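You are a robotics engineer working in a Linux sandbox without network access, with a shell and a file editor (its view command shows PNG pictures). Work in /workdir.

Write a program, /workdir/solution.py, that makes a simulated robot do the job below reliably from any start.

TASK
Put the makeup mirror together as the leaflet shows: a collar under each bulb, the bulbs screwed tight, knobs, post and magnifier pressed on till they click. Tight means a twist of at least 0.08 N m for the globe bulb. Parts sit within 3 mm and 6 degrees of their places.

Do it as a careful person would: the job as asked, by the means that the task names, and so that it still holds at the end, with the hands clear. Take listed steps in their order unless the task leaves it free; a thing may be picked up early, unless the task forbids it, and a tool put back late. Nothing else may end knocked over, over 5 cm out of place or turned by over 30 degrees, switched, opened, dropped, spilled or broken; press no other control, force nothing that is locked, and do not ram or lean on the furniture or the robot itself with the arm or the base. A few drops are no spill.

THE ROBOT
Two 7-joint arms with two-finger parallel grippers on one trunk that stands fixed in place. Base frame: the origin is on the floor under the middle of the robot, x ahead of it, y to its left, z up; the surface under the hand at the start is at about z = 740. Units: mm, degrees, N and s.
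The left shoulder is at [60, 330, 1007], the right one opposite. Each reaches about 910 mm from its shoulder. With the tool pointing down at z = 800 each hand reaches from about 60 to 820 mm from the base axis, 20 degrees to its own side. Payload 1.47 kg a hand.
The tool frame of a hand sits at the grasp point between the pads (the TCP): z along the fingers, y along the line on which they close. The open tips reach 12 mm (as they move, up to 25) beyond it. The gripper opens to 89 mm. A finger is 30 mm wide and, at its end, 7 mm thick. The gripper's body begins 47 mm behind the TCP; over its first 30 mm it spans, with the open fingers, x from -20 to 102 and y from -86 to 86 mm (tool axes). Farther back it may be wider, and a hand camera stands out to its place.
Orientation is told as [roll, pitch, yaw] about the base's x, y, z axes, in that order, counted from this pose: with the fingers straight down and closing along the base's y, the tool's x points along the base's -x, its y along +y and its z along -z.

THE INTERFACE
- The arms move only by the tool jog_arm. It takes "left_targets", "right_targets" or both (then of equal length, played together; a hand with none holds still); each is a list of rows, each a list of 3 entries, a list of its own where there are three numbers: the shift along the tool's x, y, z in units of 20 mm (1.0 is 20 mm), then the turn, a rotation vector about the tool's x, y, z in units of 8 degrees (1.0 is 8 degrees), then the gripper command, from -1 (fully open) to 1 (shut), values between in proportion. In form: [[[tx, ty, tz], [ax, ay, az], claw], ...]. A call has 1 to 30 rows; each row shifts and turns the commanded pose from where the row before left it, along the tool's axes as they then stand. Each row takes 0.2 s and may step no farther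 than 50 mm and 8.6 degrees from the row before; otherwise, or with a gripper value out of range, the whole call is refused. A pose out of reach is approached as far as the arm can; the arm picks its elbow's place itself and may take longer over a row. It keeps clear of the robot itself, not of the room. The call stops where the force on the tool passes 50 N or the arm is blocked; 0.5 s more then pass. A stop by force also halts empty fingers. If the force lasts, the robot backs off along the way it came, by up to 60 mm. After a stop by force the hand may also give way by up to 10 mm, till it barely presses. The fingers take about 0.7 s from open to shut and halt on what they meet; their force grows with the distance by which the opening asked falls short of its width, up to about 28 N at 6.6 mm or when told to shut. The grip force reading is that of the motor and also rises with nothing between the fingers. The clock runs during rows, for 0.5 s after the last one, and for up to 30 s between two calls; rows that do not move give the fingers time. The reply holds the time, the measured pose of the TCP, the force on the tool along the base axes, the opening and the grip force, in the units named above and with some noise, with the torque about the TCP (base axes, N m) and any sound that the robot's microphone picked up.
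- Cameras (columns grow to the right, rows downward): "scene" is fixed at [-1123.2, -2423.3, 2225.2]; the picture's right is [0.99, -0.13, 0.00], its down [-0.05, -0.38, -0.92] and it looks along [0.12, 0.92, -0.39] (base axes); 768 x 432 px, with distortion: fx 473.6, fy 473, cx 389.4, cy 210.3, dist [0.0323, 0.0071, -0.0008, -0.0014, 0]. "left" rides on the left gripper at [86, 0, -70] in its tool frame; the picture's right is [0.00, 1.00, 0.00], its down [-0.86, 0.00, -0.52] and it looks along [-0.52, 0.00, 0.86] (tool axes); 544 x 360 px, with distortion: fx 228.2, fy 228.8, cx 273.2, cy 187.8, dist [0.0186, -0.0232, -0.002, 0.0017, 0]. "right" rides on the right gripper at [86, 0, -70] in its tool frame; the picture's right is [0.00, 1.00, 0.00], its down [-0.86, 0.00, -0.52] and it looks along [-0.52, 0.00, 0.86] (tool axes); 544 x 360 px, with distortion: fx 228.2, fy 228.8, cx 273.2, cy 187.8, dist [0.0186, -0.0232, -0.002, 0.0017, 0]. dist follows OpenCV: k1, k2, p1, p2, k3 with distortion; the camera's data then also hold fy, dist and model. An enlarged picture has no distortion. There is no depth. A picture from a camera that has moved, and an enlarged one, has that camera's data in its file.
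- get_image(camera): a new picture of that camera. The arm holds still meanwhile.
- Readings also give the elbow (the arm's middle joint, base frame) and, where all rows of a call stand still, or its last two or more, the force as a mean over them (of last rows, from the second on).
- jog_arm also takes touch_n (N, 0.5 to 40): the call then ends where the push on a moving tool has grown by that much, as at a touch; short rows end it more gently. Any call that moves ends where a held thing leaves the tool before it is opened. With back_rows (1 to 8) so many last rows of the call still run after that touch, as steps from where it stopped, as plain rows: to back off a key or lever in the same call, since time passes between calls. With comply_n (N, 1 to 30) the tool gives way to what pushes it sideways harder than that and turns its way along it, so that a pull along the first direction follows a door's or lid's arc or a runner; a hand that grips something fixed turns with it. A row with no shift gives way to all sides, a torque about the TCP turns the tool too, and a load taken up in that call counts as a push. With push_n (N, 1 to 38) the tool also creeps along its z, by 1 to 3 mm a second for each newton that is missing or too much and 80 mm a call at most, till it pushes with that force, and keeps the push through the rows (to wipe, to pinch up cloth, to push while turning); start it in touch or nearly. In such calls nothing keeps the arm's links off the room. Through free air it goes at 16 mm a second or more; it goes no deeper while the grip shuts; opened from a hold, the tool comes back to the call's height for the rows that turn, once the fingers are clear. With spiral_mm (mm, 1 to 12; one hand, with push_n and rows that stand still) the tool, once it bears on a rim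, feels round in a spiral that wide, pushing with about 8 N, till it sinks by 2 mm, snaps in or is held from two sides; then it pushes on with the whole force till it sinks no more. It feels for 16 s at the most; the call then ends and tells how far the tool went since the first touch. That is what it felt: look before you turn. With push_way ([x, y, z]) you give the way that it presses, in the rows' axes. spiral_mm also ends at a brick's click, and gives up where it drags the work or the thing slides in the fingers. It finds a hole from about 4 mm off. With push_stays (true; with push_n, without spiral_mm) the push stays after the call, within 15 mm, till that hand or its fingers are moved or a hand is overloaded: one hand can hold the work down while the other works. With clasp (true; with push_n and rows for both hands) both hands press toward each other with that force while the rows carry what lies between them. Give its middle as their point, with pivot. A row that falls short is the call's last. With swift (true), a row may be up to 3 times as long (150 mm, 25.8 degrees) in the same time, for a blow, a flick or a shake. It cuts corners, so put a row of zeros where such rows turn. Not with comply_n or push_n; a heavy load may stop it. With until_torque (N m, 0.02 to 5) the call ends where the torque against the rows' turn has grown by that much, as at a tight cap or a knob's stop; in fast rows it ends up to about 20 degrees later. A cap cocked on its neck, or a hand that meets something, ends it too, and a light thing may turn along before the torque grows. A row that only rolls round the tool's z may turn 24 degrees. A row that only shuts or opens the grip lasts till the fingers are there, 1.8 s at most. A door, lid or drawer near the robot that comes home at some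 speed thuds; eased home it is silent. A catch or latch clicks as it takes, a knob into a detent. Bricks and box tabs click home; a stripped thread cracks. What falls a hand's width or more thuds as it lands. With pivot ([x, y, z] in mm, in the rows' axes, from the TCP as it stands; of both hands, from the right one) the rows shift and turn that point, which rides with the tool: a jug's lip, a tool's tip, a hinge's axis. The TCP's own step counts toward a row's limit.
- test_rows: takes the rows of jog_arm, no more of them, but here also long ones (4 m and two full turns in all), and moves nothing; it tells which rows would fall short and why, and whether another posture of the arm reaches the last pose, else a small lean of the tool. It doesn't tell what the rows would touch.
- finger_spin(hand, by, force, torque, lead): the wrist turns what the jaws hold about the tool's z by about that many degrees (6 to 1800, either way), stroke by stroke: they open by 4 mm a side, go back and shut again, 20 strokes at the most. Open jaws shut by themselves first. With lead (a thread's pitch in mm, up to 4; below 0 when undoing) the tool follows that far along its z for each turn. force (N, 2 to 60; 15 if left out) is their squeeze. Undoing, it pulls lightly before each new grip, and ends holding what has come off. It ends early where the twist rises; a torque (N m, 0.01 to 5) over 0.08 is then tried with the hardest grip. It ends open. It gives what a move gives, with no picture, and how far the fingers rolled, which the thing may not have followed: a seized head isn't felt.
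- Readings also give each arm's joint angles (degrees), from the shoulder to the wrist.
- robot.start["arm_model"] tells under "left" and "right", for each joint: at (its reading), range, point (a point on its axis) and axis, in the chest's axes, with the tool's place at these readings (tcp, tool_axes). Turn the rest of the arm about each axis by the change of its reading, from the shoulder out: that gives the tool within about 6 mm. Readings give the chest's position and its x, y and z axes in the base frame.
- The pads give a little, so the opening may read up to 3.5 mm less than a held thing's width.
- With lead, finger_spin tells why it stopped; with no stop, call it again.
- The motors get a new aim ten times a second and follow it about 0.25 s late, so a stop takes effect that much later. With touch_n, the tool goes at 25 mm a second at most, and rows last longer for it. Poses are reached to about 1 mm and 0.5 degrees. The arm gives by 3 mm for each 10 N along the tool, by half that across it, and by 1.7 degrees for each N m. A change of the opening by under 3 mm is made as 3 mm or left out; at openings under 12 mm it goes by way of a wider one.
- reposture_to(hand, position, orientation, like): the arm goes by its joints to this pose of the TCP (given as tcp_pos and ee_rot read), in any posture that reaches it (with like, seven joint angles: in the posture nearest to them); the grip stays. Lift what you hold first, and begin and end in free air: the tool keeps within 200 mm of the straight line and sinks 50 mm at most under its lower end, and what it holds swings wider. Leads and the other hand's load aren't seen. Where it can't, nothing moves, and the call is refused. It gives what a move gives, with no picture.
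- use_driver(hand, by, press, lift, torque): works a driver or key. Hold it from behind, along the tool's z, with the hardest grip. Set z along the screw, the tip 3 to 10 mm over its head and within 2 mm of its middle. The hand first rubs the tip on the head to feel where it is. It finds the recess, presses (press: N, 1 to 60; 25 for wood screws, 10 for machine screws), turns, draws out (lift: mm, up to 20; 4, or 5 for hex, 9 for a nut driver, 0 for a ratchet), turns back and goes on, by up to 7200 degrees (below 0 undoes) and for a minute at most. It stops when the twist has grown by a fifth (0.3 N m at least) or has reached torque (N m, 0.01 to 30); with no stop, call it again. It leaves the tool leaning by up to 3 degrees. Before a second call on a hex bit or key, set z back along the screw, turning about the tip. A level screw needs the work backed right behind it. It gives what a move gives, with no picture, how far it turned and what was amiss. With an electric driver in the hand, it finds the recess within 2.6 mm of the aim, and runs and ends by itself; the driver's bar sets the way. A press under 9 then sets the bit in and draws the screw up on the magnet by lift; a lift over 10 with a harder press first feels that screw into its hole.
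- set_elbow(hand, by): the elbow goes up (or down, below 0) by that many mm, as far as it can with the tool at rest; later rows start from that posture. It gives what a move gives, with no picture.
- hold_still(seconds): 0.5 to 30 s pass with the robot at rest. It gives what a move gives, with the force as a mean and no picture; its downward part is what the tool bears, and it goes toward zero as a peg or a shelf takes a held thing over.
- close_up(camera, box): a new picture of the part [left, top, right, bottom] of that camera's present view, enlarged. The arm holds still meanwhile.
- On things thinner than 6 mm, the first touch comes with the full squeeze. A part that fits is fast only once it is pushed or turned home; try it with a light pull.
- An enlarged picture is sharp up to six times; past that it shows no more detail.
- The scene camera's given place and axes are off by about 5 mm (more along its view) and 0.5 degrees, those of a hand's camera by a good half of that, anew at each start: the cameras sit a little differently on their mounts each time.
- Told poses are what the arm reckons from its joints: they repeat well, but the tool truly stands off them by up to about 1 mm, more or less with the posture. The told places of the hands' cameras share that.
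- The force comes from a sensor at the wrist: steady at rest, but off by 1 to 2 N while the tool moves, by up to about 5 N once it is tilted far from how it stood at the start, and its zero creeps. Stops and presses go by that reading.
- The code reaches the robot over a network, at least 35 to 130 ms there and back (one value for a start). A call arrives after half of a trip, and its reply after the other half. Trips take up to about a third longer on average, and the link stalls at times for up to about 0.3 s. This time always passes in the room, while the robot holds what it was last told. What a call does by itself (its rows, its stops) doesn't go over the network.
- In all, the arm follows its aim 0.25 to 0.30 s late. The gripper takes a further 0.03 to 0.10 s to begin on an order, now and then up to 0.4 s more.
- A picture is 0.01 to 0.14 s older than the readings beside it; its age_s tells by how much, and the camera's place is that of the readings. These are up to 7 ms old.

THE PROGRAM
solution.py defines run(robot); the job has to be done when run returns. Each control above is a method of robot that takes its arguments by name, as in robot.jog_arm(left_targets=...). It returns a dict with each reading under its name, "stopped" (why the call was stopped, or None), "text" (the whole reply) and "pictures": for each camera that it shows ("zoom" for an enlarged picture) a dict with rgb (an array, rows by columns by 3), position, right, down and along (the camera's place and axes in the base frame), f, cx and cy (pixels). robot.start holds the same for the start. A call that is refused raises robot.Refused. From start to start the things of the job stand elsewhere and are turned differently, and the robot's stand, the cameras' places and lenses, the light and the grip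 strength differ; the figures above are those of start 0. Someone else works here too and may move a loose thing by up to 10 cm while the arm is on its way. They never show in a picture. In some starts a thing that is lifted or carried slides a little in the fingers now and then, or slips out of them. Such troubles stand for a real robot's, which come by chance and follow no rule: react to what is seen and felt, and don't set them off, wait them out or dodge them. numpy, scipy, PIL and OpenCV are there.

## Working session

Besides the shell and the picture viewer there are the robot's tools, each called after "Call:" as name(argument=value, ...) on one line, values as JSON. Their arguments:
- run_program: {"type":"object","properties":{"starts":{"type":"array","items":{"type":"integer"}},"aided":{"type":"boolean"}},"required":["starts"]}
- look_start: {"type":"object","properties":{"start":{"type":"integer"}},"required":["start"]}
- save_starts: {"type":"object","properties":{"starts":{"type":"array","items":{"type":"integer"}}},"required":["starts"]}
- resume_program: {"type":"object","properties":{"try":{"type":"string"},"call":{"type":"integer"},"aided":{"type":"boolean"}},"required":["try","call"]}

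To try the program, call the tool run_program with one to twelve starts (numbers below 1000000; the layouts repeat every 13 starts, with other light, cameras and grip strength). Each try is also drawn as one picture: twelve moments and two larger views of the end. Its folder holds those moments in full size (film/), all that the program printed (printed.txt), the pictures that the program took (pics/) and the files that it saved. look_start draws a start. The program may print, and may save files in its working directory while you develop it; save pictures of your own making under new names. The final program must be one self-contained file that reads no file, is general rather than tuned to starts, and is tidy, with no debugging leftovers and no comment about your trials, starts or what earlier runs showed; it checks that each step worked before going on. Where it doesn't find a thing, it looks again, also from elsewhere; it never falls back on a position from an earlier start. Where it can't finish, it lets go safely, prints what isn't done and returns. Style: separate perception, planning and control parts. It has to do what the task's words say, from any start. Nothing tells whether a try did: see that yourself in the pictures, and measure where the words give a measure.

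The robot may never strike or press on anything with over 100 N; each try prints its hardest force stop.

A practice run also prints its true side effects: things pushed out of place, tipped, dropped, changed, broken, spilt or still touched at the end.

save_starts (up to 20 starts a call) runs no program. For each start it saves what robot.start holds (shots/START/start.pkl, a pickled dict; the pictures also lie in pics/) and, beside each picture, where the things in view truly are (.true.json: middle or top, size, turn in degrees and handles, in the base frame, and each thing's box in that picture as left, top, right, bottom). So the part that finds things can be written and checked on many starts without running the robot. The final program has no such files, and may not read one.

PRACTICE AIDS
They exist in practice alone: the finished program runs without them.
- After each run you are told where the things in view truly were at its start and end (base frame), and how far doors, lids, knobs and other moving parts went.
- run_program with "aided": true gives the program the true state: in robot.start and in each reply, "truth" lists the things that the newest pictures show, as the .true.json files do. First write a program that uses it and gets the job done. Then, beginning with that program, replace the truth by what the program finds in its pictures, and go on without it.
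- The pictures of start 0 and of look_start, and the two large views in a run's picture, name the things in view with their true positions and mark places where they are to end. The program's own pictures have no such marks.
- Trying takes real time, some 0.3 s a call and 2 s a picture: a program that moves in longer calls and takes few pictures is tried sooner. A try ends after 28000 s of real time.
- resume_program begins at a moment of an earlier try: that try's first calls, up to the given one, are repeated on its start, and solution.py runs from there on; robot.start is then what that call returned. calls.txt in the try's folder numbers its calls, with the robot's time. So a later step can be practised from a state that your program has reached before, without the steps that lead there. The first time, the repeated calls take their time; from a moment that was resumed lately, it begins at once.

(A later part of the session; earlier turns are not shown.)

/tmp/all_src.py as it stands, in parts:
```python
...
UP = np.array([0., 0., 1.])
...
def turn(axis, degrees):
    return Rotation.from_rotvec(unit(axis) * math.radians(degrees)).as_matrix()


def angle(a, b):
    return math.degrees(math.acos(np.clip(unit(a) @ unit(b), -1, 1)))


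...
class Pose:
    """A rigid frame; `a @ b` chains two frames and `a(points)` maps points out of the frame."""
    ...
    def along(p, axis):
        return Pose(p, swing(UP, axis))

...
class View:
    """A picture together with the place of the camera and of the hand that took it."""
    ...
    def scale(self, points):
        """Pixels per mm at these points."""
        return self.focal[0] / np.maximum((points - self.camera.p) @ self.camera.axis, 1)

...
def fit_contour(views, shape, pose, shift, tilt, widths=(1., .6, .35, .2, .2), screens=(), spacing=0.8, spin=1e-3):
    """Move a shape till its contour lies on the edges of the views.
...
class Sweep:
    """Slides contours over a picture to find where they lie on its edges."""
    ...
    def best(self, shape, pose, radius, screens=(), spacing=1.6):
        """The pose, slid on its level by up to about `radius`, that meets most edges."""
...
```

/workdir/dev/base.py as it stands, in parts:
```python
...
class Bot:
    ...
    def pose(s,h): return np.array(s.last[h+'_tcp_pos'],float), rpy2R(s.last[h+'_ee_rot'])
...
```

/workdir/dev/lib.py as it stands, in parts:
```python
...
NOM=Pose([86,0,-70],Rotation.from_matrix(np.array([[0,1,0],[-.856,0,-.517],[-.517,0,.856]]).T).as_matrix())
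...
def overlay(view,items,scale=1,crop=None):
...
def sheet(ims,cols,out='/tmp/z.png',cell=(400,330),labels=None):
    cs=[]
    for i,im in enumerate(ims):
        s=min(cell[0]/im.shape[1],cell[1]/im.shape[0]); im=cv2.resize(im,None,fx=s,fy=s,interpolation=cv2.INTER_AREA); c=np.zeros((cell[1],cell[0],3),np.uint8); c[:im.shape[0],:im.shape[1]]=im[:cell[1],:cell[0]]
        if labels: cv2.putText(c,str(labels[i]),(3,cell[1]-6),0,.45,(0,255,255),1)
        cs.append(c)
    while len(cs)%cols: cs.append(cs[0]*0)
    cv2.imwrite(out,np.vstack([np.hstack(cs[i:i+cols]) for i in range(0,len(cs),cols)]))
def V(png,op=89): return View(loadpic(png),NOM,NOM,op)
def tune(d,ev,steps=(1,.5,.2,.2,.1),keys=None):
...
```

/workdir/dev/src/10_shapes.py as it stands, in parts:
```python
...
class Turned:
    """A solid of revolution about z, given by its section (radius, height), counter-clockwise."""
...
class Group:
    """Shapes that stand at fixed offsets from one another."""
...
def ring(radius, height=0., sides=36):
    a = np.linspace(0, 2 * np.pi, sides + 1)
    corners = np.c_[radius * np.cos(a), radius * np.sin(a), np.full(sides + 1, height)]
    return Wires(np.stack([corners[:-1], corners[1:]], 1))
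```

Call:
run_program(starts=[26,27,28,29,30,31,33,34,35,36,37,38], aided=true)

```text
start 26: the program ran to its end; ended at 79 s after 95 calls; force stops 0; side effects: none; picture: runs/012_start26/film.png
truly, at the start (base frame, mm): makeup mirror middle [681.0, -81.0, 769.0], turned -98.0 degrees; bulb collar middle [635.0, -285.0, 755.0], turned -98.0 degrees; bulb collar middle [609.0, -453.0, 755.0], turned 5.0 degrees; bulb collar middle [702.0, -295.0, 755.0], turned -98.0 degrees; bulb collar middle [678.0, -418.0, 755.0], turned -138.0 degrees; bulb collar middle [769.0, -304.0, 755.0], turned -98.0 degrees; bulb collar middle [773.0, -389.0, 755.0], turned 114.0 degrees; globe bulb middle [651.0, 310.0, 769.0], turned 122.0 degrees; globe bulb middle [726.0, 160.0, 784.0], turned -98.0 degrees; globe bulb middle [800.0, 149.0, 784.0], turned -98.0 degrees; globe bulb middle [511.0, 225.0, 757.0], turned 180.0 degrees; globe bulb middle [596.0, 314.0, 769.0], turned -47.0 degrees; globe bulb middle [868.0, 221.0, 769.0], turned 144.0 degrees; control knob middle [506.0, -400.0, 757.0], turned -89.0 degrees; control knob middle [742.0, -479.0, 757.0], turned -31.0 degrees; magnifier post middle [563.0, -277.0, 770.0], turned -98.0 degrees
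truly, at the end (base frame, mm): makeup mirror middle [681.0, -81.0, 769.0], turned -98.0 degrees; bulb collar middle [635.0, -285.0, 755.0], turned -98.0 degrees; bulb collar middle [609.0, -453.0, 755.0], turned 5.0 degrees; bulb collar middle [702.0, -295.0, 755.0], turned -98.0 degrees; bulb collar middle [678.0, -418.0, 755.0], turned -138.0 degrees; bulb collar middle [769.0, -304.0, 755.0], turned -98.0 degrees; bulb collar middle [773.0, -389.0, 755.0], turned 114.0 degrees; globe bulb middle [651.0, 310.0, 769.0], turned 122.0 degrees; globe bulb middle [726.0, 160.0, 784.0], turned -98.0 degrees; globe bulb middle [800.0, 149.0, 784.0], turned -98.0 degrees; globe bulb middle [511.0, 225.0, 757.0], turned 180.0 degrees; globe bulb middle [596.0, 314.0, 769.0], turned -47.0 degrees; globe bulb middle [868.0, 221.0, 769.0], turned 144.0 degrees; control knob middle [506.0, -400.0, 757.0], turned -89.0 degrees; control knob middle [742.0, -479.0, 757.0], turned -31.0 degrees; magnifier middle [497.0, -325.0, 759.0], turned 153.0 degrees

start 27: the program ran to its end; ended at 83 s after 99 calls; force stops 0; side effects: none; picture: runs/012_start27/film.png
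truly, at the start (base frame, mm): makeup mirror middle [537.0, 32.0, 768.0], turned 166.0 degrees; bulb collar middle [593.0, -172.0, 755.0], turned 14.0 degrees; bulb collar middle [591.0, -229.0, 755.0], turned -163.0 degrees; bulb collar middle [683.0, -198.0, 755.0], turned -88.0 degrees; bulb collar middle [686.0, -266.0, 755.0], turned -88.0 degrees; bulb collar middle [751.0, -195.0, 755.0], turned -88.0 degrees; bulb collar middle [768.0, -237.0, 755.0], turned 116.0 degrees; globe bulb middle [445.0, 248.0, 760.0], turned 1.0 degrees; globe bulb middle [626.0, 254.0, 784.0], turned -88.0 degrees; globe bulb middle [701.0, 256.0, 784.0], turned -88.0 degrees; globe bulb middle [363.0, 358.0, 760.0], turned -82.0 degrees; globe bulb middle [551.0, 448.0, 757.0], turned 138.0 degrees; globe bulb middle [648.0, 375.0, 769.0], turned -55.0 degrees; control knob middle [536.0, -346.0, 757.0], turned 99.0 degrees; control knob middle [715.0, -453.0, 748.0], turned 1.0 degrees; magnifier post middle [543.0, -205.0, 770.0], turned -88.0 degrees
truly, at the end (base frame, mm): makeup mirror middle [537.0, 32.0, 768.0], turned 166.0 degrees; bulb collar middle [591.0, -229.0, 755.0], turned -163.0 degrees; bulb collar middle [683.0, -198.0, 755.0], turned -88.0 degrees; bulb collar middle [686.0, -266.0, 755.0], turned -88.0 degrees; bulb collar middle [751.0, -195.0, 755.0], turned -88.0 degrees; bulb collar middle [768.0, -237.0, 755.0], turned 116.0 degrees; globe bulb middle [445.0, 248.0, 760.0], turned 1.0 degrees; globe bulb middle [626.0, 254.0, 784.0], turned -88.0 degrees; globe bulb middle [701.0, 256.0, 784.0], turned -88.0 degrees; globe bulb middle [363.0, 358.0, 760.0], turned -82.0 degrees; globe bulb middle [551.0, 448.0, 757.0], turned 138.0 degrees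; globe bulb middle [648.0, 375.0, 769.0], turned -55.0 degrees; magnifier middle [401.0, -315.0, 750.0], turned -61.0 degrees

start 28: the program ran to its end; ended at 83 s after 101 calls; force stops 0; side effects: none; picture: runs/012_start28/film.png
truly, at the start (base frame, mm): makeup mirror middle [658.0, 0.0, 769.0], turned -87.0 degrees; bulb collar middle [626.0, -213.0, 755.0], turned -170.0 degrees; bulb collar middle [714.0, -464.0, 746.0], turned -115.0 degrees; bulb collar middle [710.0, -169.0, 755.0], turned -85.0 degrees; bulb collar middle [836.0, -434.0, 746.0], turned -57.0 degrees; bulb collar middle [788.0, -202.0, 755.0], turned -87.0 degrees; bulb collar middle [792.0, -269.0, 755.0], turned -87.0 degrees; globe bulb middle [489.0, 202.0, 769.0], turned 79.0 degrees; globe bulb middle [508.0, 383.0, 769.0], turned 146.0 degrees; globe bulb middle [767.0, 396.0, 769.0], turned 132.0 degrees; globe bulb middle [446.0, 118.0, 757.0], turned -123.0 degrees; globe bulb middle [519.0, 313.0, 769.0], turned 9.0 degrees; globe bulb middle [589.0, 388.0, 769.0], turned 28.0 degrees; control knob middle [636.0, -467.0, 748.0], turned -161.0 degrees; control knob middle [720.0, -330.0, 757.0], turned 59.0 degrees; magnifier post middle [581.0, -215.0, 770.0], turned -87.0 degrees
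truly, at the end (base frame, mm): makeup mirror middle [658.0, 0.0, 769.0], turned -87.0 degrees; bulb collar middle [626.0, -213.0, 755.0], turned -170.0 degrees; bulb collar middle [714.0, -464.0, 746.0], turned -115.0 degrees; bulb collar middle [710.0, -169.0, 755.0], turned -85.0 degrees; bulb collar middle [836.0, -434.0, 746.0], turned -57.0 degrees; bulb collar middle [788.0, -202.0, 755.0], turned -87.0 degrees; bulb collar middle [792.0, -269.0, 755.0], turned -87.0 degrees; globe bulb middle [489.0, 202.0, 769.0], turned 79.0 degrees; globe bulb middle [508.0, 383.0, 769.0], turned 146.0 degrees; globe bulb middle [767.0, 396.0, 769.0], turned 132.0 degrees; globe bulb middle [446.0, 118.0, 757.0], turned -123.0 degrees; globe bulb middle [519.0, 313.0, 769.0], turned 9.0 degrees; globe bulb middle [589.0, 388.0, 769.0], turned 28.0 degrees; control knob middle [636.0, -467.0, 748.0], turned -161.0 degrees; magnifier middle [422.0, -252.0, 750.0], turned -133.0 degrees

start 29: the program ran to its end; ended at 100 s after 115 calls; force stops 0; side effects: none; picture: runs/012_start29/film.png
truly, at the start (base frame, mm): makeup mirror middle [613.0, -63.0, 769.0], turned -90.0 degrees; bulb collar middle [594.0, -237.0, 755.0], turned -174.0 degrees; bulb collar middle [599.0, -324.0, 755.0], turned 84.0 degrees; bulb collar middle [664.0, -271.0, 755.0], turned -90.0 degrees; bulb collar middle [746.0, -392.0, 755.0], turned 59.0 degrees; bulb collar middle [732.0, -271.0, 755.0], turned -90.0 degrees; bulb collar middle [670.0, -355.0, 755.0], turned -90.0 degrees; globe bulb middle [473.0, 303.0, 769.0], turned 33.0 degrees; globe bulb middle [615.0, 351.0, 760.0], turned 10.0 degrees; globe bulb middle [757.0, 280.0, 766.0], turned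 41.0 degrees; globe bulb middle [338.0, 112.0, 757.0], turned -13.0 degrees; globe bulb middle [622.0, 257.0, 784.0], turned -90.0 degrees; globe bulb middle [690.0, 315.0, 769.0], turned 49.0 degrees; control knob middle [492.0, -447.0, 757.0], turned 166.0 degrees; control knob middle [715.0, -502.0, 748.0], turned -60.0 degrees; magnifier post middle [524.0, -273.0, 770.0], turned -90.0 degrees
truly, at the end (base frame, mm): makeup mirror middle [613.0, -63.0, 769.0], turned -90.0 degrees; bulb collar middle [594.0, -237.0, 755.0], turned -174.0 degrees; bulb collar middle [599.0, -324.0, 755.0], turned 84.0 degrees; bulb collar middle [664.0, -271.0, 755.0], turned -90.0 degrees; bulb collar middle [746.0, -392.0, 755.0], turned 59.0 degrees; bulb collar middle [732.0, -271.0, 755.0], turned -90.0 degrees; bulb collar middle [670.0, -355.0, 755.0], turned -90.0 degrees; globe bulb middle [473.0, 303.0, 769.0], turned 33.0 degrees; globe bulb middle [615.0, 351.0, 760.0], turned 10.0 degrees; globe bulb middle [757.0, 280.0, 766.0], turned 41.0 degrees; globe bulb middle [338.0, 112.0, 757.0], turned -13.0 degrees; globe bulb middle [622.0, 257.0, 784.0], turned -90.0 degrees; globe bulb middle [690.0, 315.0, 769.0], turned 49.0 degrees; control knob middle [492.0, -447.0, 757.0], turned 166.0 degrees; control knob middle [715.0, -502.0, 748.0], turned -60.0 degrees; magnifier middle [462.0, -291.0, 759.0], turned 127.0 degrees

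start 30: the program ran to its end; ended at 79 s after 101 calls; force stops 0; side effects: none; picture: runs/012_start30/film.png
truly, at the start (base frame, mm): makeup mirror middle [668.0, -15.0, 769.0], turned -95.0 degrees; bulb collar middle [632.0, -220.0, 755.0], turned -95.0 degrees; bulb collar middle [599.0, -337.0, 755.0], turned 156.0 degrees; bulb collar middle [692.0, -194.0, 755.0], turned 155.0 degrees; bulb collar middle [671.0, -402.0, 755.0], turned -130.0 degrees; bulb collar middle [750.0, -248.0, 755.0], turned -150.0 degrees; bulb collar middle [751.0, -398.0, 755.0], turned -19.0 degrees; globe bulb middle [567.0, 253.0, 769.0], turned -90.0 degrees; globe bulb middle [606.0, 367.0, 769.0], turned -157.0 degrees; globe bulb middle [776.0, 221.0, 784.0], turned -31.0 degrees; globe bulb middle [500.0, 190.0, 760.0], turned -109.0 degrees; globe bulb middle [708.0, 303.0, 784.0], turned -95.0 degrees; globe bulb middle [766.0, 368.0, 769.0], turned 53.0 degrees; control knob middle [532.0, -458.0, 748.0], turned 169.0 degrees; control knob middle [723.0, -326.0, 757.0], turned 170.0 degrees; magnifier post middle [584.0, -246.0, 758.0], turned -50.0 degrees
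truly, at the end (base frame, mm): makeup mirror middle [668.0, -15.0, 769.0], turned -95.0 degrees; bulb collar middle [632.0, -220.0, 755.0], turned -95.0 degrees; bulb collar middle [599.0, -337.0, 755.0], turned 156.0 degrees; bulb collar middle [692.0, -194.0, 755.0], turned 155.0 degrees; bulb collar middle [671.0, -402.0, 755.0], turned -130.0 degrees; bulb collar middle [750.0, -248.0, 755.0], turned -150.0 degrees; bulb collar middle [751.0, -398.0, 755.0], turned -19.0 degrees; globe bulb middle [567.0, 253.0, 769.0], turned -90.0 degrees; globe bulb middle [606.0, 367.0, 769.0], turned -157.0 degrees; globe bulb middle [776.0, 221.0, 784.0], turned -31.0 degrees; globe bulb middle [500.0, 190.0, 760.0], turned -109.0 degrees; globe bulb middle [708.0, 303.0, 784.0], turned -95.0 degrees; globe bulb middle [766.0, 368.0, 769.0], turned 53.0 degrees; control knob middle [532.0, -458.0, 748.0], turned 169.0 degrees; control knob middle [723.0, -326.0, 757.0], turned 170.0 degrees; magnifier middle [497.0, -305.0, 759.0], turned 140.0 degrees

start 31: the program ran to its end; ended at 78 s after 99 calls; force stops 0; side effects: none; picture: runs/012_start31/film.png
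truly, at the start (base frame, mm): makeup mirror middle [584.0, -46.0, 768.0], turned -9.0 degrees; bulb collar middle [605.0, -255.0, 755.0], turned -94.0 degrees; bulb collar middle [532.0, -402.0, 755.0], turned -85.0 degrees; bulb collar middle [654.0, -233.0, 755.0], turned -25.0 degrees; bulb collar middle [702.0, -304.0, 755.0], turned -145.0 degrees; bulb collar middle [740.0, -264.0, 755.0], turned -94.0 degrees; bulb collar middle [760.0, -333.0, 755.0], turned 169.0 degrees; globe bulb middle [586.0, 200.0, 784.0], turned -94.0 degrees; globe bulb middle [535.0, 336.0, 769.0], turned 10.0 degrees; globe bulb middle [803.0, 255.0, 766.0], turned -36.0 degrees; globe bulb middle [510.0, 212.0, 769.0], turned 68.0 degrees; globe bulb middle [625.0, 338.0, 769.0], turned -42.0 degrees; globe bulb middle [753.0, 388.0, 757.0], turned 101.0 degrees; control knob middle [457.0, -390.0, 757.0], turned -143.0 degrees; control knob middle [720.0, -402.0, 757.0], turned 67.0 degrees; magnifier post middle [533.0, -252.0, 770.0], turned -94.0 degrees
truly, at the end (base frame, mm): makeup mirror middle [584.0, -46.0, 768.0], turned -9.0 degrees; bulb collar middle [605.0, -255.0, 755.0], turned -94.0 degrees; bulb collar middle [532.0, -402.0, 755.0], turned -85.0 degrees; bulb collar middle [654.0, -233.0, 755.0], turned -25.0 degrees; bulb collar middle [702.0, -304.0, 755.0], turned -145.0 degrees; bulb collar middle [740.0, -264.0, 755.0], turned -94.0 degrees; bulb collar middle [760.0, -333.0, 755.0], turned 169.0 degrees; globe bulb middle [586.0, 200.0, 784.0], turned -94.0 degrees; globe bulb middle [535.0, 336.0, 769.0], turned 10.0 degrees; globe bulb middle [803.0, 255.0, 766.0], turned -36.0 degrees; globe bulb middle [510.0, 212.0, 769.0], turned 68.0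 degrees; globe bulb middle [625.0, 338.0, 769.0], turned -42.0 degrees; globe bulb middle [753.0, 388.0, 757.0], turned 101.0 degrees; control knob middle [457.0, -390.0, 757.0], turned -143.0 degrees; control knob middle [720.0, -402.0, 757.0], turned 67.0 degrees; magnifier middle [445.0, -329.0, 756.0], turned 83.0 degrees

start 33: the program ran to its end; ended at 78 s after 100 calls; force stops 0; side effects: none; picture: runs/012_start33/film.png
truly, at the start (base frame, mm): makeup mirror middle [566.0, 106.0, 768.0], turned -6.0 degrees; bulb collar middle [623.0, -185.0, 755.0], turned -93.0 degrees; bulb collar middle [637.0, -226.0, 755.0], turned -79.0 degrees; bulb collar middle [691.0, -189.0, 755.0], turned -93.0 degrees; bulb collar middle [710.0, -258.0, 755.0], turned -95.0 degrees; bulb collar middle [735.0, -191.0, 755.0], turned -43.0 degrees; bulb collar middle [772.0, -335.0, 755.0], turned 81.0 degrees; globe bulb middle [602.0, 270.0, 784.0], turned -93.0 degrees; globe bulb middle [619.0, 402.0, 769.0], turned -5.0 degrees; globe bulb middle [843.0, 353.0, 766.0], turned 22.0 degrees; globe bulb middle [493.0, 423.0, 757.0], turned 12.0 degrees; globe bulb middle [737.0, 420.0, 760.0], turned 135.0 degrees; globe bulb middle [694.0, 401.0, 769.0], turned -140.0 degrees; control knob middle [482.0, -322.0, 757.0], turned -78.0 degrees; control knob middle [687.0, -443.0, 748.0], turned 146.0 degrees; magnifier post middle [551.0, -182.0, 770.0], turned -93.0 degrees
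truly, at the end (base frame, mm): makeup mirror middle [566.0, 106.0, 768.0], turned -6.0 degrees; bulb collar middle [623.0, -185.0, 755.0], turned -93.0 degrees; bulb collar middle [637.0, -226.0, 755.0], turned -79.0 degrees; bulb collar middle [691.0, -189.0, 755.0], turned -93.0 degrees; bulb collar middle [710.0, -258.0, 755.0], turned -95.0 degrees; bulb collar middle [735.0, -191.0, 755.0], turned -43.0 degrees; bulb collar middle [772.0, -335.0, 755.0], turned 81.0 degrees; globe bulb middle [602.0, 270.0, 784.0], turned -93.0 degrees; globe bulb middle [619.0, 402.0, 769.0], turned -5.0 degrees; globe bulb middle [843.0, 353.0, 766.0], turned 22.0 degrees; globe bulb middle [493.0, 423.0, 757.0], turned 12.0 degrees; globe bulb middle [737.0, 420.0, 760.0], turned 135.0 degrees; globe bulb middle [694.0, 401.0, 769.0], turned -140.0 degrees; control knob middle [482.0, -322.0, 757.0], turned -78.0 degrees; control knob middle [687.0, -443.0, 748.0], turned 146.0 degrees; magnifier middle [529.0, -219.0, 761.0], turned -3.0 degrees

start 34: the program ran to its end; ended at 85 s after 101 calls; force stops 0; side effects: none; picture: runs/012_start34/film.png
truly, at the start (base frame, mm): makeup mirror middle [646.0, -90.0, 769.0], turned -93.0 degrees; bulb collar middle [608.0, -267.0, 755.0], turned 123.0 degrees; bulb collar middle [585.0, -382.0, 755.0], turned 77.0 degrees; bulb collar middle [685.0, -301.0, 755.0], turned -93.0 degrees; bulb collar middle [674.0, -522.0, 746.0], turned 56.0 degrees; bulb collar middle [753.0, -305.0, 755.0], turned -93.0 degrees; bulb collar middle [681.0, -344.0, 755.0], turned -176.0 degrees; globe bulb middle [467.0, 28.0, 760.0], turned -71.0 degrees; globe bulb middle [669.0, 154.0, 784.0], turned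 -93.0 degrees; globe bulb middle [791.0, 164.0, 771.0], turned -21.0 degrees; globe bulb middle [542.0, 290.0, 769.0], turned 131.0 degrees; globe bulb middle [795.0, 252.0, 769.0], turned -153.0 degrees; globe bulb middle [704.0, 292.0, 769.0], turned 161.0 degrees; control knob middle [618.0, -523.0, 748.0], turned 63.0 degrees; control knob middle [718.0, -405.0, 757.0], turned -115.0 degrees; magnifier post middle [545.0, -295.0, 770.0], turned -93.0 degrees
truly, at the end (base frame, mm): makeup mirror middle [646.0, -90.0, 769.0], turned -93.0 degrees; bulb collar middle [608.0, -267.0, 755.0], turned 123.0 degrees; bulb collar middle [585.0, -382.0, 755.0], turned 77.0 degrees; bulb collar middle [685.0, -301.0, 755.0], turned -93.0 degrees; bulb collar middle [674.0, -522.0, 746.0], turned 56.0 degrees; bulb collar middle [753.0, -305.0, 755.0], turned -93.0 degrees; bulb collar middle [681.0, -344.0, 755.0], turned -176.0 degrees; globe bulb middle [467.0, 28.0, 760.0], turned -71.0 degrees; globe bulb middle [669.0, 154.0, 784.0], turned -93.0 degrees; globe bulb middle [791.0, 164.0, 771.0], turned -21.0 degrees; globe bulb middle [542.0, 290.0, 769.0], turned 131.0 degrees; globe bulb middle [795.0, 252.0, 769.0], turned -153.0 degrees; globe bulb middle [704.0, 292.0, 769.0], turned 161.0 degrees; control knob middle [618.0, -523.0, 748.0], turned 63.0 degrees; control knob middle [718.0, -405.0, 757.0], turned -115.0 degrees; magnifier middle [460.0, -404.0, 757.0], turned 49.0 degrees

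start 35: the program ran to its end; ended at 74 s after 94 calls; force stops 0; side effects: none; picture: runs/012_start35/film.png
truly, at the start (base frame, mm): makeup mirror middle [648.0, -112.0, 769.0], turned -96.0 degrees; bulb collar middle [609.0, -317.0, 755.0], turned -96.0 degrees; bulb collar middle [630.0, -387.0, 755.0], turned 70.0 degrees; bulb collar middle [678.0, -328.0, 755.0], turned -10.0 degrees; bulb collar middle [662.0, -557.0, 746.0], turned 100.0 degrees; bulb collar middle [744.0, -332.0, 755.0], turned -96.0 degrees; bulb collar middle [744.0, -431.0, 755.0], turned 102.0 degrees; globe bulb middle [412.0, 90.0, 760.0], turned 14.0 degrees; globe bulb middle [828.0, 199.0, 769.0], turned 31.0 degrees; globe bulb middle [803.0, 62.0, 769.0], turned -64.0 degrees; globe bulb middle [471.0, 6.0, 760.0], turned 19.0 degrees; globe bulb middle [766.0, 251.0, 769.0], turned -42.0 degrees; globe bulb middle [715.0, 287.0, 760.0], turned 7.0 degrees; control knob middle [578.0, -470.0, 757.0], turned 101.0 degrees; control knob middle [691.0, -410.0, 757.0], turned 80.0 degrees; magnifier post middle [533.0, -271.0, 758.0], turned -3.0 degrees
truly, at the end (base frame, mm): makeup mirror middle [648.0, -112.0, 769.0], turned -96.0 degrees; bulb collar middle [609.0, -317.0, 755.0], turned -96.0 degrees; bulb collar middle [630.0, -387.0, 755.0], turned 70.0 degrees; bulb collar middle [678.0, -328.0, 755.0], turned -10.0 degrees; bulb collar middle [662.0, -557.0, 746.0], turned 100.0 degrees; bulb collar middle [744.0, -332.0, 755.0], turned -96.0 degrees; bulb collar middle [744.0, -431.0, 755.0], turned 102.0 degrees; globe bulb middle [412.0, 90.0, 760.0], turned 14.0 degrees; globe bulb middle [828.0, 199.0, 769.0], turned 31.0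 degrees; globe bulb middle [803.0, 62.0, 769.0], turned -64.0 degrees; globe bulb middle [471.0, 6.0, 760.0], turned 19.0 degrees; globe bulb middle [766.0, 251.0, 769.0], turned -42.0 degrees; globe bulb middle [715.0, 287.0, 760.0], turned 7.0 degrees; magnifier middle [470.0, -385.0, 759.0], turned 150.0 degrees

start 36: the program ran to its end; ended at 76 s after 96 calls; force stops 0; side effects: none; picture: runs/012_start36/film.png
truly, at the start (base frame, mm): makeup mirror middle [671.0, 116.0, 769.0], turned -84.0 degrees; bulb collar middle [677.0, -93.0, 755.0], turned -84.0 degrees; bulb collar middle [625.0, -328.0, 746.0], turned 178.0 degrees; bulb collar middle [725.0, -94.0, 755.0], turned -179.0 degrees; bulb collar middle [801.0, -176.0, 755.0], turned 7.0 degrees; bulb collar middle [792.0, -74.0, 755.0], turned -3.0 degrees; bulb collar middle [765.0, -248.0, 755.0], turned 18.0 degrees; globe bulb middle [487.0, 447.0, 769.0], turned -23.0 degrees; globe bulb middle [779.0, 394.0, 768.0], turned -111.0 degrees; globe bulb middle [616.0, 590.0, 757.0], turned -5.0 degrees; globe bulb middle [463.0, 295.0, 760.0], turned 30.0 degrees; globe bulb middle [627.0, 495.0, 769.0], turned -16.0 degrees; globe bulb middle [564.0, 553.0, 757.0], turned 89.0 degrees; control knob middle [682.0, -266.0, 757.0], turned 6.0 degrees; control knob middle [853.0, -132.0, 757.0], turned -100.0 degrees; magnifier post middle [606.0, -103.0, 770.0], turned -84.0 degrees
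truly, at the end (base frame, mm): makeup mirror middle [671.0, 116.0, 769.0], turned -84.0 degrees; bulb collar middle [677.0, -93.0, 755.0], turned -84.0 degrees; bulb collar middle [625.0, -328.0, 746.0], turned 178.0 degrees; bulb collar middle [725.0, -94.0, 755.0], turned -179.0 degrees; bulb collar middle [801.0, -176.0, 755.0], turned 7.0 degrees; bulb collar middle [792.0, -74.0, 755.0], turned -3.0 degrees; bulb collar middle [765.0, -248.0, 755.0], turned 18.0 degrees; globe bulb middle [487.0, 447.0, 769.0], turned -23.0 degrees; globe bulb middle [779.0, 394.0, 768.0], turned -111.0 degrees; globe bulb middle [616.0, 590.0, 757.0], turned -5.0 degrees; globe bulb middle [463.0, 295.0, 760.0], turned 30.0 degrees; globe bulb middle [627.0, 495.0, 769.0], turned -16.0 degrees; globe bulb middle [564.0, 553.0, 757.0], turned 89.0 degrees; control knob middle [682.0, -266.0, 757.0], turned 6.0 degrees; control knob middle [853.0, -132.0, 757.0], turned -100.0 degrees; magnifier middle [436.0, -100.0, 750.0], turned 40.0 degrees

start 37: the program ran to its end; ended at 88 s after 100 calls; force stops 0; side effects: none; picture: runs/012_start37/film.png
truly, at the start (base frame, mm): makeup mirror middle [563.0, 51.0, 769.0], turned -103.0 degrees; bulb collar middle [614.0, -208.0, 755.0], turned -91.0 degrees; bulb collar middle [565.0, -464.0, 746.0], turned 47.0 degrees; bulb collar middle [682.0, -208.0, 755.0], turned -91.0 degrees; bulb collar middle [777.0, -314.0, 755.0], turned -82.0 degrees; bulb collar middle [750.0, -209.0, 755.0], turned -91.0 degrees; bulb collar middle [687.0, -253.0, 755.0], turned 3.0 degrees; globe bulb middle [473.0, 294.0, 769.0], turned 108.0 degrees; globe bulb middle [645.0, 245.0, 784.0], turned -91.0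 degrees; globe bulb middle [738.0, 309.0, 799.0], turned 60.0 degrees; globe bulb middle [493.0, 347.0, 769.0], turned -33.0 degrees; globe bulb middle [679.0, 446.0, 757.0], turned -26.0 degrees; globe bulb middle [646.0, 414.0, 760.0], turned -51.0 degrees; control knob middle [535.0, -280.0, 757.0], turned 152.0 degrees; control knob middle [715.0, -386.0, 757.0], turned 131.0 degrees; magnifier post middle [554.0, -174.0, 758.0], turned 32.0 degrees
truly, at the end (base frame, mm): makeup mirror middle [563.0, 51.0, 769.0], turned -103.0 degrees; bulb collar middle [614.0, -208.0, 755.0], turned -91.0 degrees; bulb collar middle [565.0, -464.0, 746.0], turned 47.0 degrees; bulb collar middle [682.0, -208.0, 755.0], turned -91.0 degrees; bulb collar middle [777.0, -314.0, 755.0], turned -82.0 degrees; bulb collar middle [750.0, -209.0, 755.0], turned -91.0 degrees; bulb collar middle [687.0, -253.0, 755.0], turned 3.0 degrees; globe bulb middle [473.0, 294.0, 769.0], turned 108.0 degrees; globe bulb middle [645.0, 245.0, 784.0], turned -91.0 degrees; globe bulb middle [738.0, 309.0, 799.0], turned 60.0 degrees; globe bulb middle [493.0, 347.0, 769.0], turned -33.0 degrees; globe bulb middle [679.0, 446.0, 757.0], turned -26.0 degrees; globe bulb middle [646.0, 414.0, 760.0], turned -51.0 degrees; control knob middle [535.0, -280.0, 757.0], turned 152.0 degrees; control knob middle [715.0, -386.0, 757.0], turned 131.0 degrees; magnifier middle [398.0, -203.0, 750.0], turned 118.0 degrees

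start 38: the program ran to its end; ended at 79 s after 99 calls; force stops 0; side effects: none; picture: runs/012_start38/film.png
truly, at the start (base frame, mm): makeup mirror middle [564.0, -179.0, 768.0], turned 171.0 degrees; bulb collar middle [597.0, -406.0, 755.0], turned -100.0 degrees; bulb collar middle [585.0, -473.0, 755.0], turned -100.0 degrees; bulb collar middle [649.0, -379.0, 755.0], turned 70.0 degrees; bulb collar middle [682.0, -667.0, 746.0], turned -51.0 degrees; bulb collar middle [731.0, -429.0, 755.0], turned -100.0 degrees; bulb collar middle [734.0, -586.0, 755.0], turned -174.0 degrees; globe bulb middle [550.0, 144.0, 769.0], turned -24.0 degrees; globe bulb middle [831.0, -16.0, 769.0], turned -83.0 degrees; globe bulb middle [775.0, 23.0, 784.0], turned -100.0 degrees; globe bulb middle [621.0, 176.0, 769.0], turned -122.0 degrees; globe bulb middle [835.0, 113.0, 766.0], turned 112.0 degrees; globe bulb middle [744.0, 159.0, 769.0], turned 20.0 degrees; control knob middle [561.0, -511.0, 757.0], turned 180.0 degrees; control knob middle [752.0, -495.0, 757.0], turned 4.0 degrees; magnifier post middle [525.0, -395.0, 770.0], turned -100.0 degrees
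truly, at the end (base frame, mm): makeup mirror middle [564.0, -179.0, 768.0], turned 171.0 degrees; bulb collar middle [597.0, -406.0, 755.0], turned -100.0 degrees; bulb collar middle [585.0, -473.0, 755.0], turned -100.0 degrees; bulb collar middle [649.0, -379.0, 755.0], turned 70.0 degrees; bulb collar middle [682.0, -667.0, 746.0], turned -51.0 degrees; bulb collar middle [731.0, -429.0, 755.0], turned -100.0 degrees; bulb collar middle [734.0, -586.0, 755.0], turned -174.0 degrees; globe bulb middle [550.0, 144.0, 769.0], turned -24.0 degrees; globe bulb middle [831.0, -16.0, 769.0], turned -83.0 degrees; globe bulb middle [775.0, 23.0, 784.0], turned -100.0 degrees; globe bulb middle [621.0, 176.0, 769.0], turned -122.0 degrees; globe bulb middle [744.0, 159.0, 769.0], turned 20.0 degrees; control knob middle [561.0, -511.0, 757.0], turned 180.0 degrees; magnifier middle [456.0, -482.0, 759.0], turned 29.0 degrees
```

```bash
cd /workdir; cat > /tmp/m1.py <<'E'
exec(open('/workdir/dev/lib.py').read())
D=pickle.load(open('runs/012_start29/data.pkl','rb'))
ims=[cv2.resize(p['rgb'][::-1,::-1,::-1],None,fx=1.2,fy=1.2) for p in D['side']]
f=pickle.load(open('runs/012_start29/data.pkl','rb'))['calib']['right'][0]
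ims+= [p['rgb'][::-1,::-1,::-1] for p in f]
sheet(ims,3,cell=(600,400))
# bulb profile from the views straight above
for pic,c in zip(D['side'][-3:],((473,303,769),(615,351,760),(690,315,769))):
    v=View(pic,NOM,NOM,89); print(v.scale(np.array(c,float)), v.camera.p)
E
python3 /tmp/m1.py
```

```text
5.224851732344196 [473.2 302.  970.1]
5.232275478597506 [614.6 350.8 961.1]
5.222228372886014 [690.2 315.  970.2]
```

View /tmp/z.png

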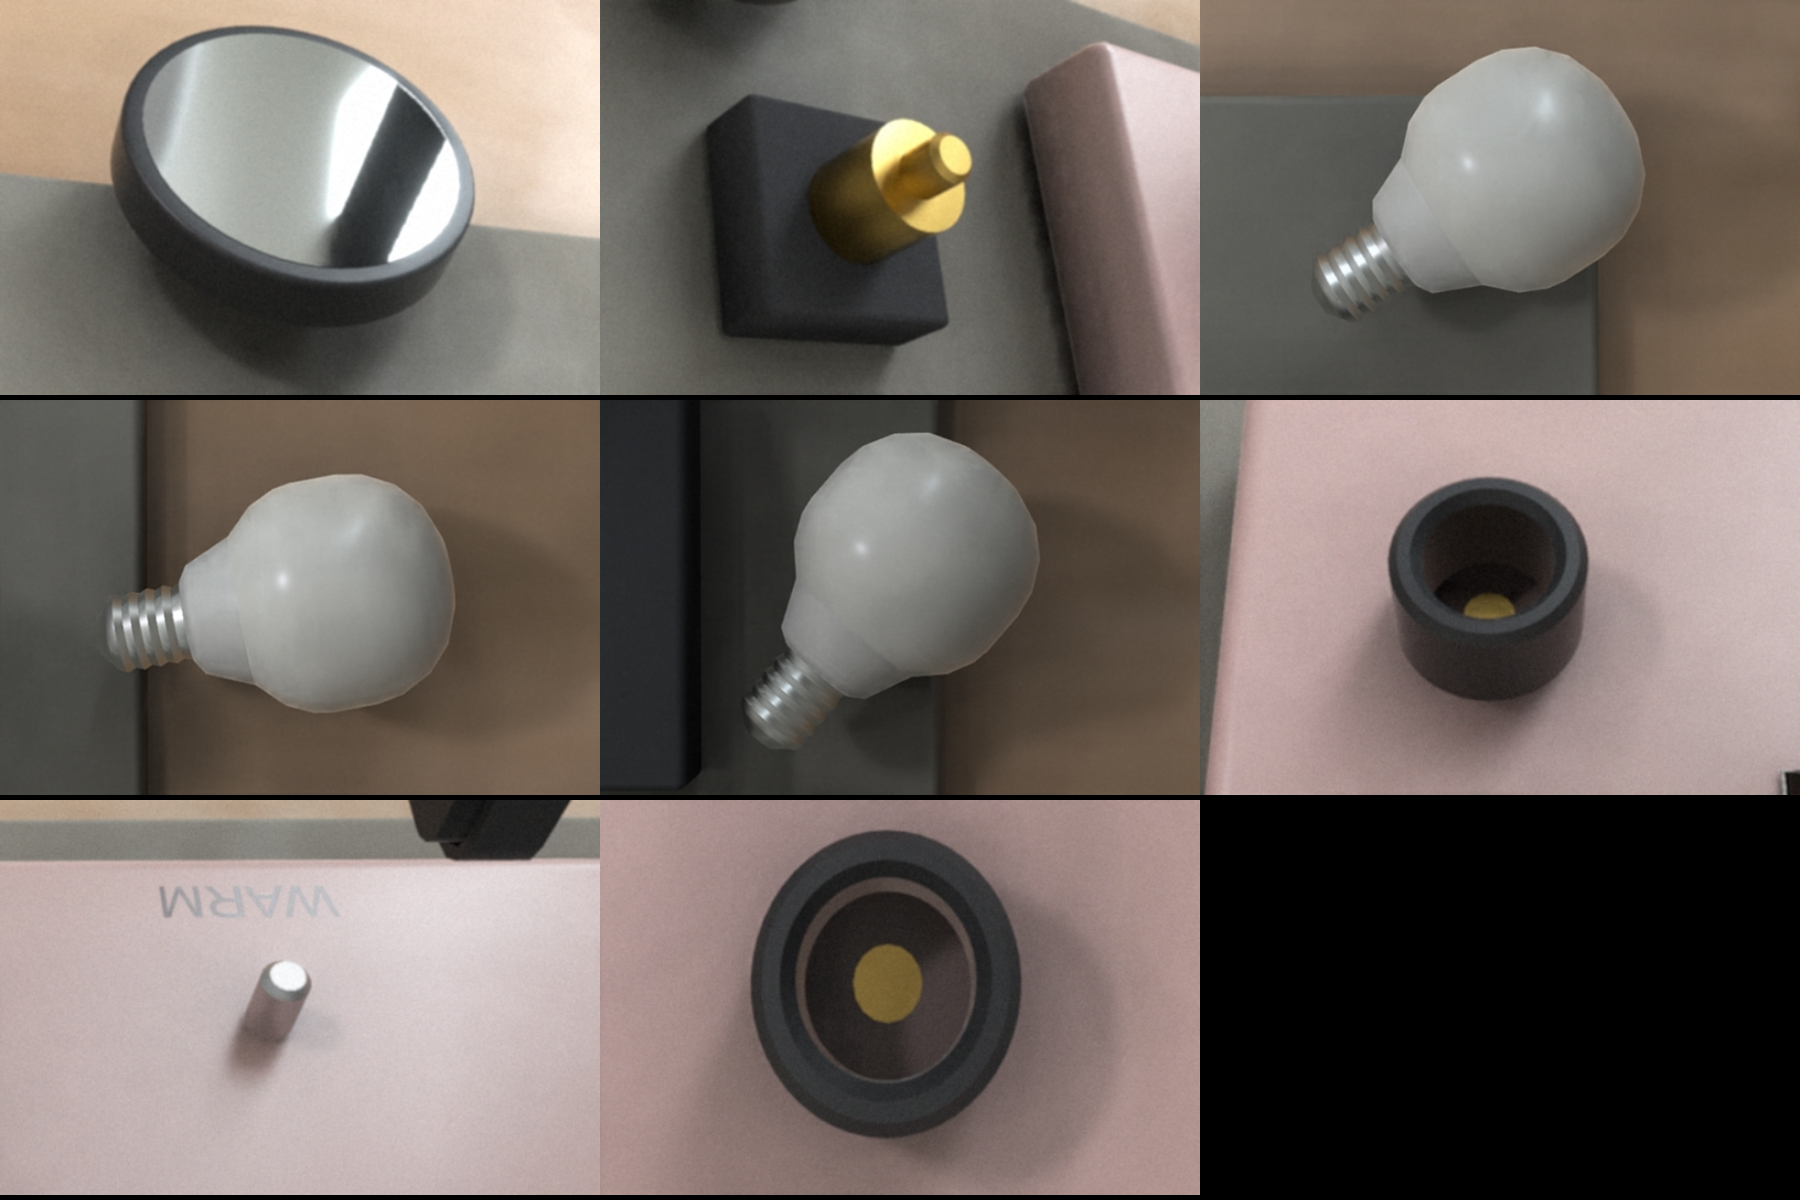

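```bash
cd /workdir; cat > /tmp/m1.py <<'E'
exec(open('/workdir/dev/lib.py').read())
D=pickle.load(open('runs/012_start29/data.pkl','rb'))
ims=[];lab=[]
def ax(yaw,t): return turn(UP,yaw)@turn([0,1,0],t)@UP
def bulb(d):
    sec=[(0,0),(d['r0'],0),(d['rb'],d['h0']),(d['rb'],d['h1']),(d['r2'],d['h1']+d['dh']),(d['r3'],d['h3']),(d['r5'],d['h5']),(20,d['h6']),(20,d['h7']),(d['r8'],d['h8']),(d['r9'],d['h9']),(d['r10'],d['H']-d['e']),(0,d['H'])]
    return Turned(sec,smooth=[i for i in range(20) if i!=3])
d=dict(r0=3.5,rb=6.2,h0=2,h1=14.5,r2=9,dh=1,r3=12.3,h3=24,r5=16.8,h5=28.6,h6=35,h7=46,r8=16.5,h8=53.7,r9=11,h9=58.4,r10=5,e=.5,H=61.3)
data=[]
P4='runs/004_start0/pics/%03d_zoom.png'
for vv,c,t in [(View(p,NOM,NOM,89),c,90) for p,c in zip(D['side'][-3:],((473,303,769),(615,351,760),(690,315,769)))]+[(V(P4%66),[511,225,757],70),(V(P4%71),[596,314,769],90)]:
    sw=Sweep(vv,np.array(c,float)); sh=bulb(d)
    fs=sorted((sw.best(sh,Pose.along(np.array(c)-30.5*ax(y,t),ax(y,t)),10) for y in range(0,360,10)),key=lambda f:-f.score)
    f=max((fit_contour([vv],sh,f.pose,3,5,widths=(1.5,1,1,.6,.35,.3)) for f in fs[:4]),key=lambda f:f.score); data.append((vv,f))
def ev(d,fs):
    sh=bulb(d); fs=[fit_contour([v],sh,f.pose,3,4,widths=(.5,.3,.3)) for (v,_),f in zip(data,fs or [f for _,f in data])]; return np.mean([f.score for f in fs]),fs
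d,s,fs=tune(d,ev,(.5,.3,.2,.1),[k for k in d if k!='H']); print(bulb(d).section.tolist(),s)
for (v,_),f in zip(data,fs): ims.append(overlay(v,[(bulb(d),f.pose)],2,25)); lab.append(f'{f.score:.2f} {np.round(f.pose([0,0,30.6]),1)} t{angle(f.pose.axis,UP):.1f}')
# mirror features
def socket(d): return Turned([(d['ri'],0),(d['ro'],0),(d['ro'],d['H']-d['c']),(d['ro']-d['c'],d['H']),(d['ri']+d['ci'],d['H']),(d['ri'],d['H']-d['ci'])])
def shaft(d): return Turned([(0,0),(d['rs'],0),(d['rs'],d['Hs']-d['cs']),(d['rs']-d['cs'],d['Hs']),(0,d['Hs'])])
def mirror(d):
    S=socket(d); T=shaft(d)
    return Group([(S,(sx*d['sx'],y,0)) for sx in (1,-1) for y in (d['y0'],d['y1'],d['y2'])]+[(T,(sx*d['kx'],d['ky'],0)) for sx in (1,-1)]+[(ring(d['rh']),(0,d['hy'],0))])
d=dict(ri=6.8,ro=10,H=14,c=1,ci=1,rs=3,Hs=10,cs=.8,sx=120.5,y0=-81.5,y1=0,y2=81.5,kx=62,ky=-102,hy=-97,rh=7)
sets=[]
for k in range(6):
    vs=[View(pickle.load(open(f'runs/005_start0/z{k}_{j}.pkl','rb'))['pic'],NOM,NOM,89) for j in range(4)]
    sets.append((vs,Pose([681,-81,775],turn(UP,-98))))
for h in ('left','right'):
    for c in D['calib'][h][:3]: sets.append(([View(p,NOM,NOM,89) for p in c],Pose([613,-63,775],turn(UP,-90))))
m=mirror(d); f0=[fit_contour(vs,m,p,3,1,widths=(2,2,1.5,1,.6,.35,.2),spin=1) for vs,p in sets]; print([round(f.score,2) for f in f0])
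def ev(d,fs):
    m=mirror(d); fs=[fit_contour(vs,m,f.pose,3,1,widths=(.5,.25,.2),spin=1,spacing=1.2) for (vs,_),f in zip(sets,fs or f0)]; return np.mean([f.score for f in fs]),fs
d,s,fs=tune(d,ev,(.6,.3,.15)); print(d,s)
for f in fs: print(round(f.score,2),np.round(f.pose.p,1),np.round(Rotation.from_matrix(f.pose.R).as_euler('xyz',degrees=True),2))
for i,j in ((9,0),(9,1),(9,2),(0,0),(0,1),(0,2),(0,3)): ims.append(overlay(sets[i][0][j],[(mirror(d),fs[i].pose)],2,25)); lab.append('')
sheet(ims,4,labels=lab,cell=(450,380))
E
time python3 /tmp/m1.py
```

```text
[[0.0, 0.0], [3.4, 0.0], [5.7, 2.0], [5.7, 15.0], [9.0, 16.0], [13.1, 24.8], [17.2, 28.8], [20.0, 35.0], [20.0, 46.6], [17.0, 53.7], [12.0, 58.4], [5.5, 60.8], [0.0, 61.3]] 0.7889352891385222
[np.float64(0.33), np.float64(0.27), np.float64(0.33), np.float64(0.33), np.float64(0.33), np.float64(0.29), np.float64(0.24), np.float64(0.22), np.float64(0.27), np.float64(0.45), np.float64(0.37), np.float64(0.46)]
{'ri': 6.8, 'ro': 10.15, 'H': 14.15, 'c': 1.0, 'ci': 1, 'rs': 2.1, 'Hs': 8.5, 'cs': -1.0, 'sx': 120.5, 'y0': -81.5, 'y1': 0, 'y2': 81.2, 'kx': 62.9, 'ky': -101.4, 'hy': -95.5, 'rh': 7.15} 0.3752672292038581
0.38 [680.9 -81.5 776.3] [ -0.25  -0.15 -98.19]
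0.32 [680.9 -81.3 775.8] [  0.92   0.14 -98.05]
0.39 [681.4 -80.9 776.1] [  0.97   0.36 -98.09]
0.38 [681.4 -81.  776.1] [  0.99   0.41 -98.12]
0.32 [682.1 -81.2 775.1] [  1.22   0.61 -98.04]
0.33 [681.1 -82.1 775. ] [ 7.300e-01  3.000e-02 -9.809e+01]
0.27 [614.1 -64.6 768.2] [ -0.85   2.47 -89.45]
0.26 [611.2 -64.  772.6] [ -1.38   0.19 -90.25]
0.45 [616.6 -61.8 777.4] [  0.31  -0.47 -89.8 ]
0.51 [613.2 -63.5 774.4] [-7.000e-02 -4.000e-02 -9.005e+01]
0.44 [610.5 -62.2 774.2] [ -0.15   0.16 -89.14]
0.45 [612.  -62.8 776.2] [  0.24   0.59 -89.47]
real	3m8.855s
user	3m8.695s
sys	0m0.316s
```

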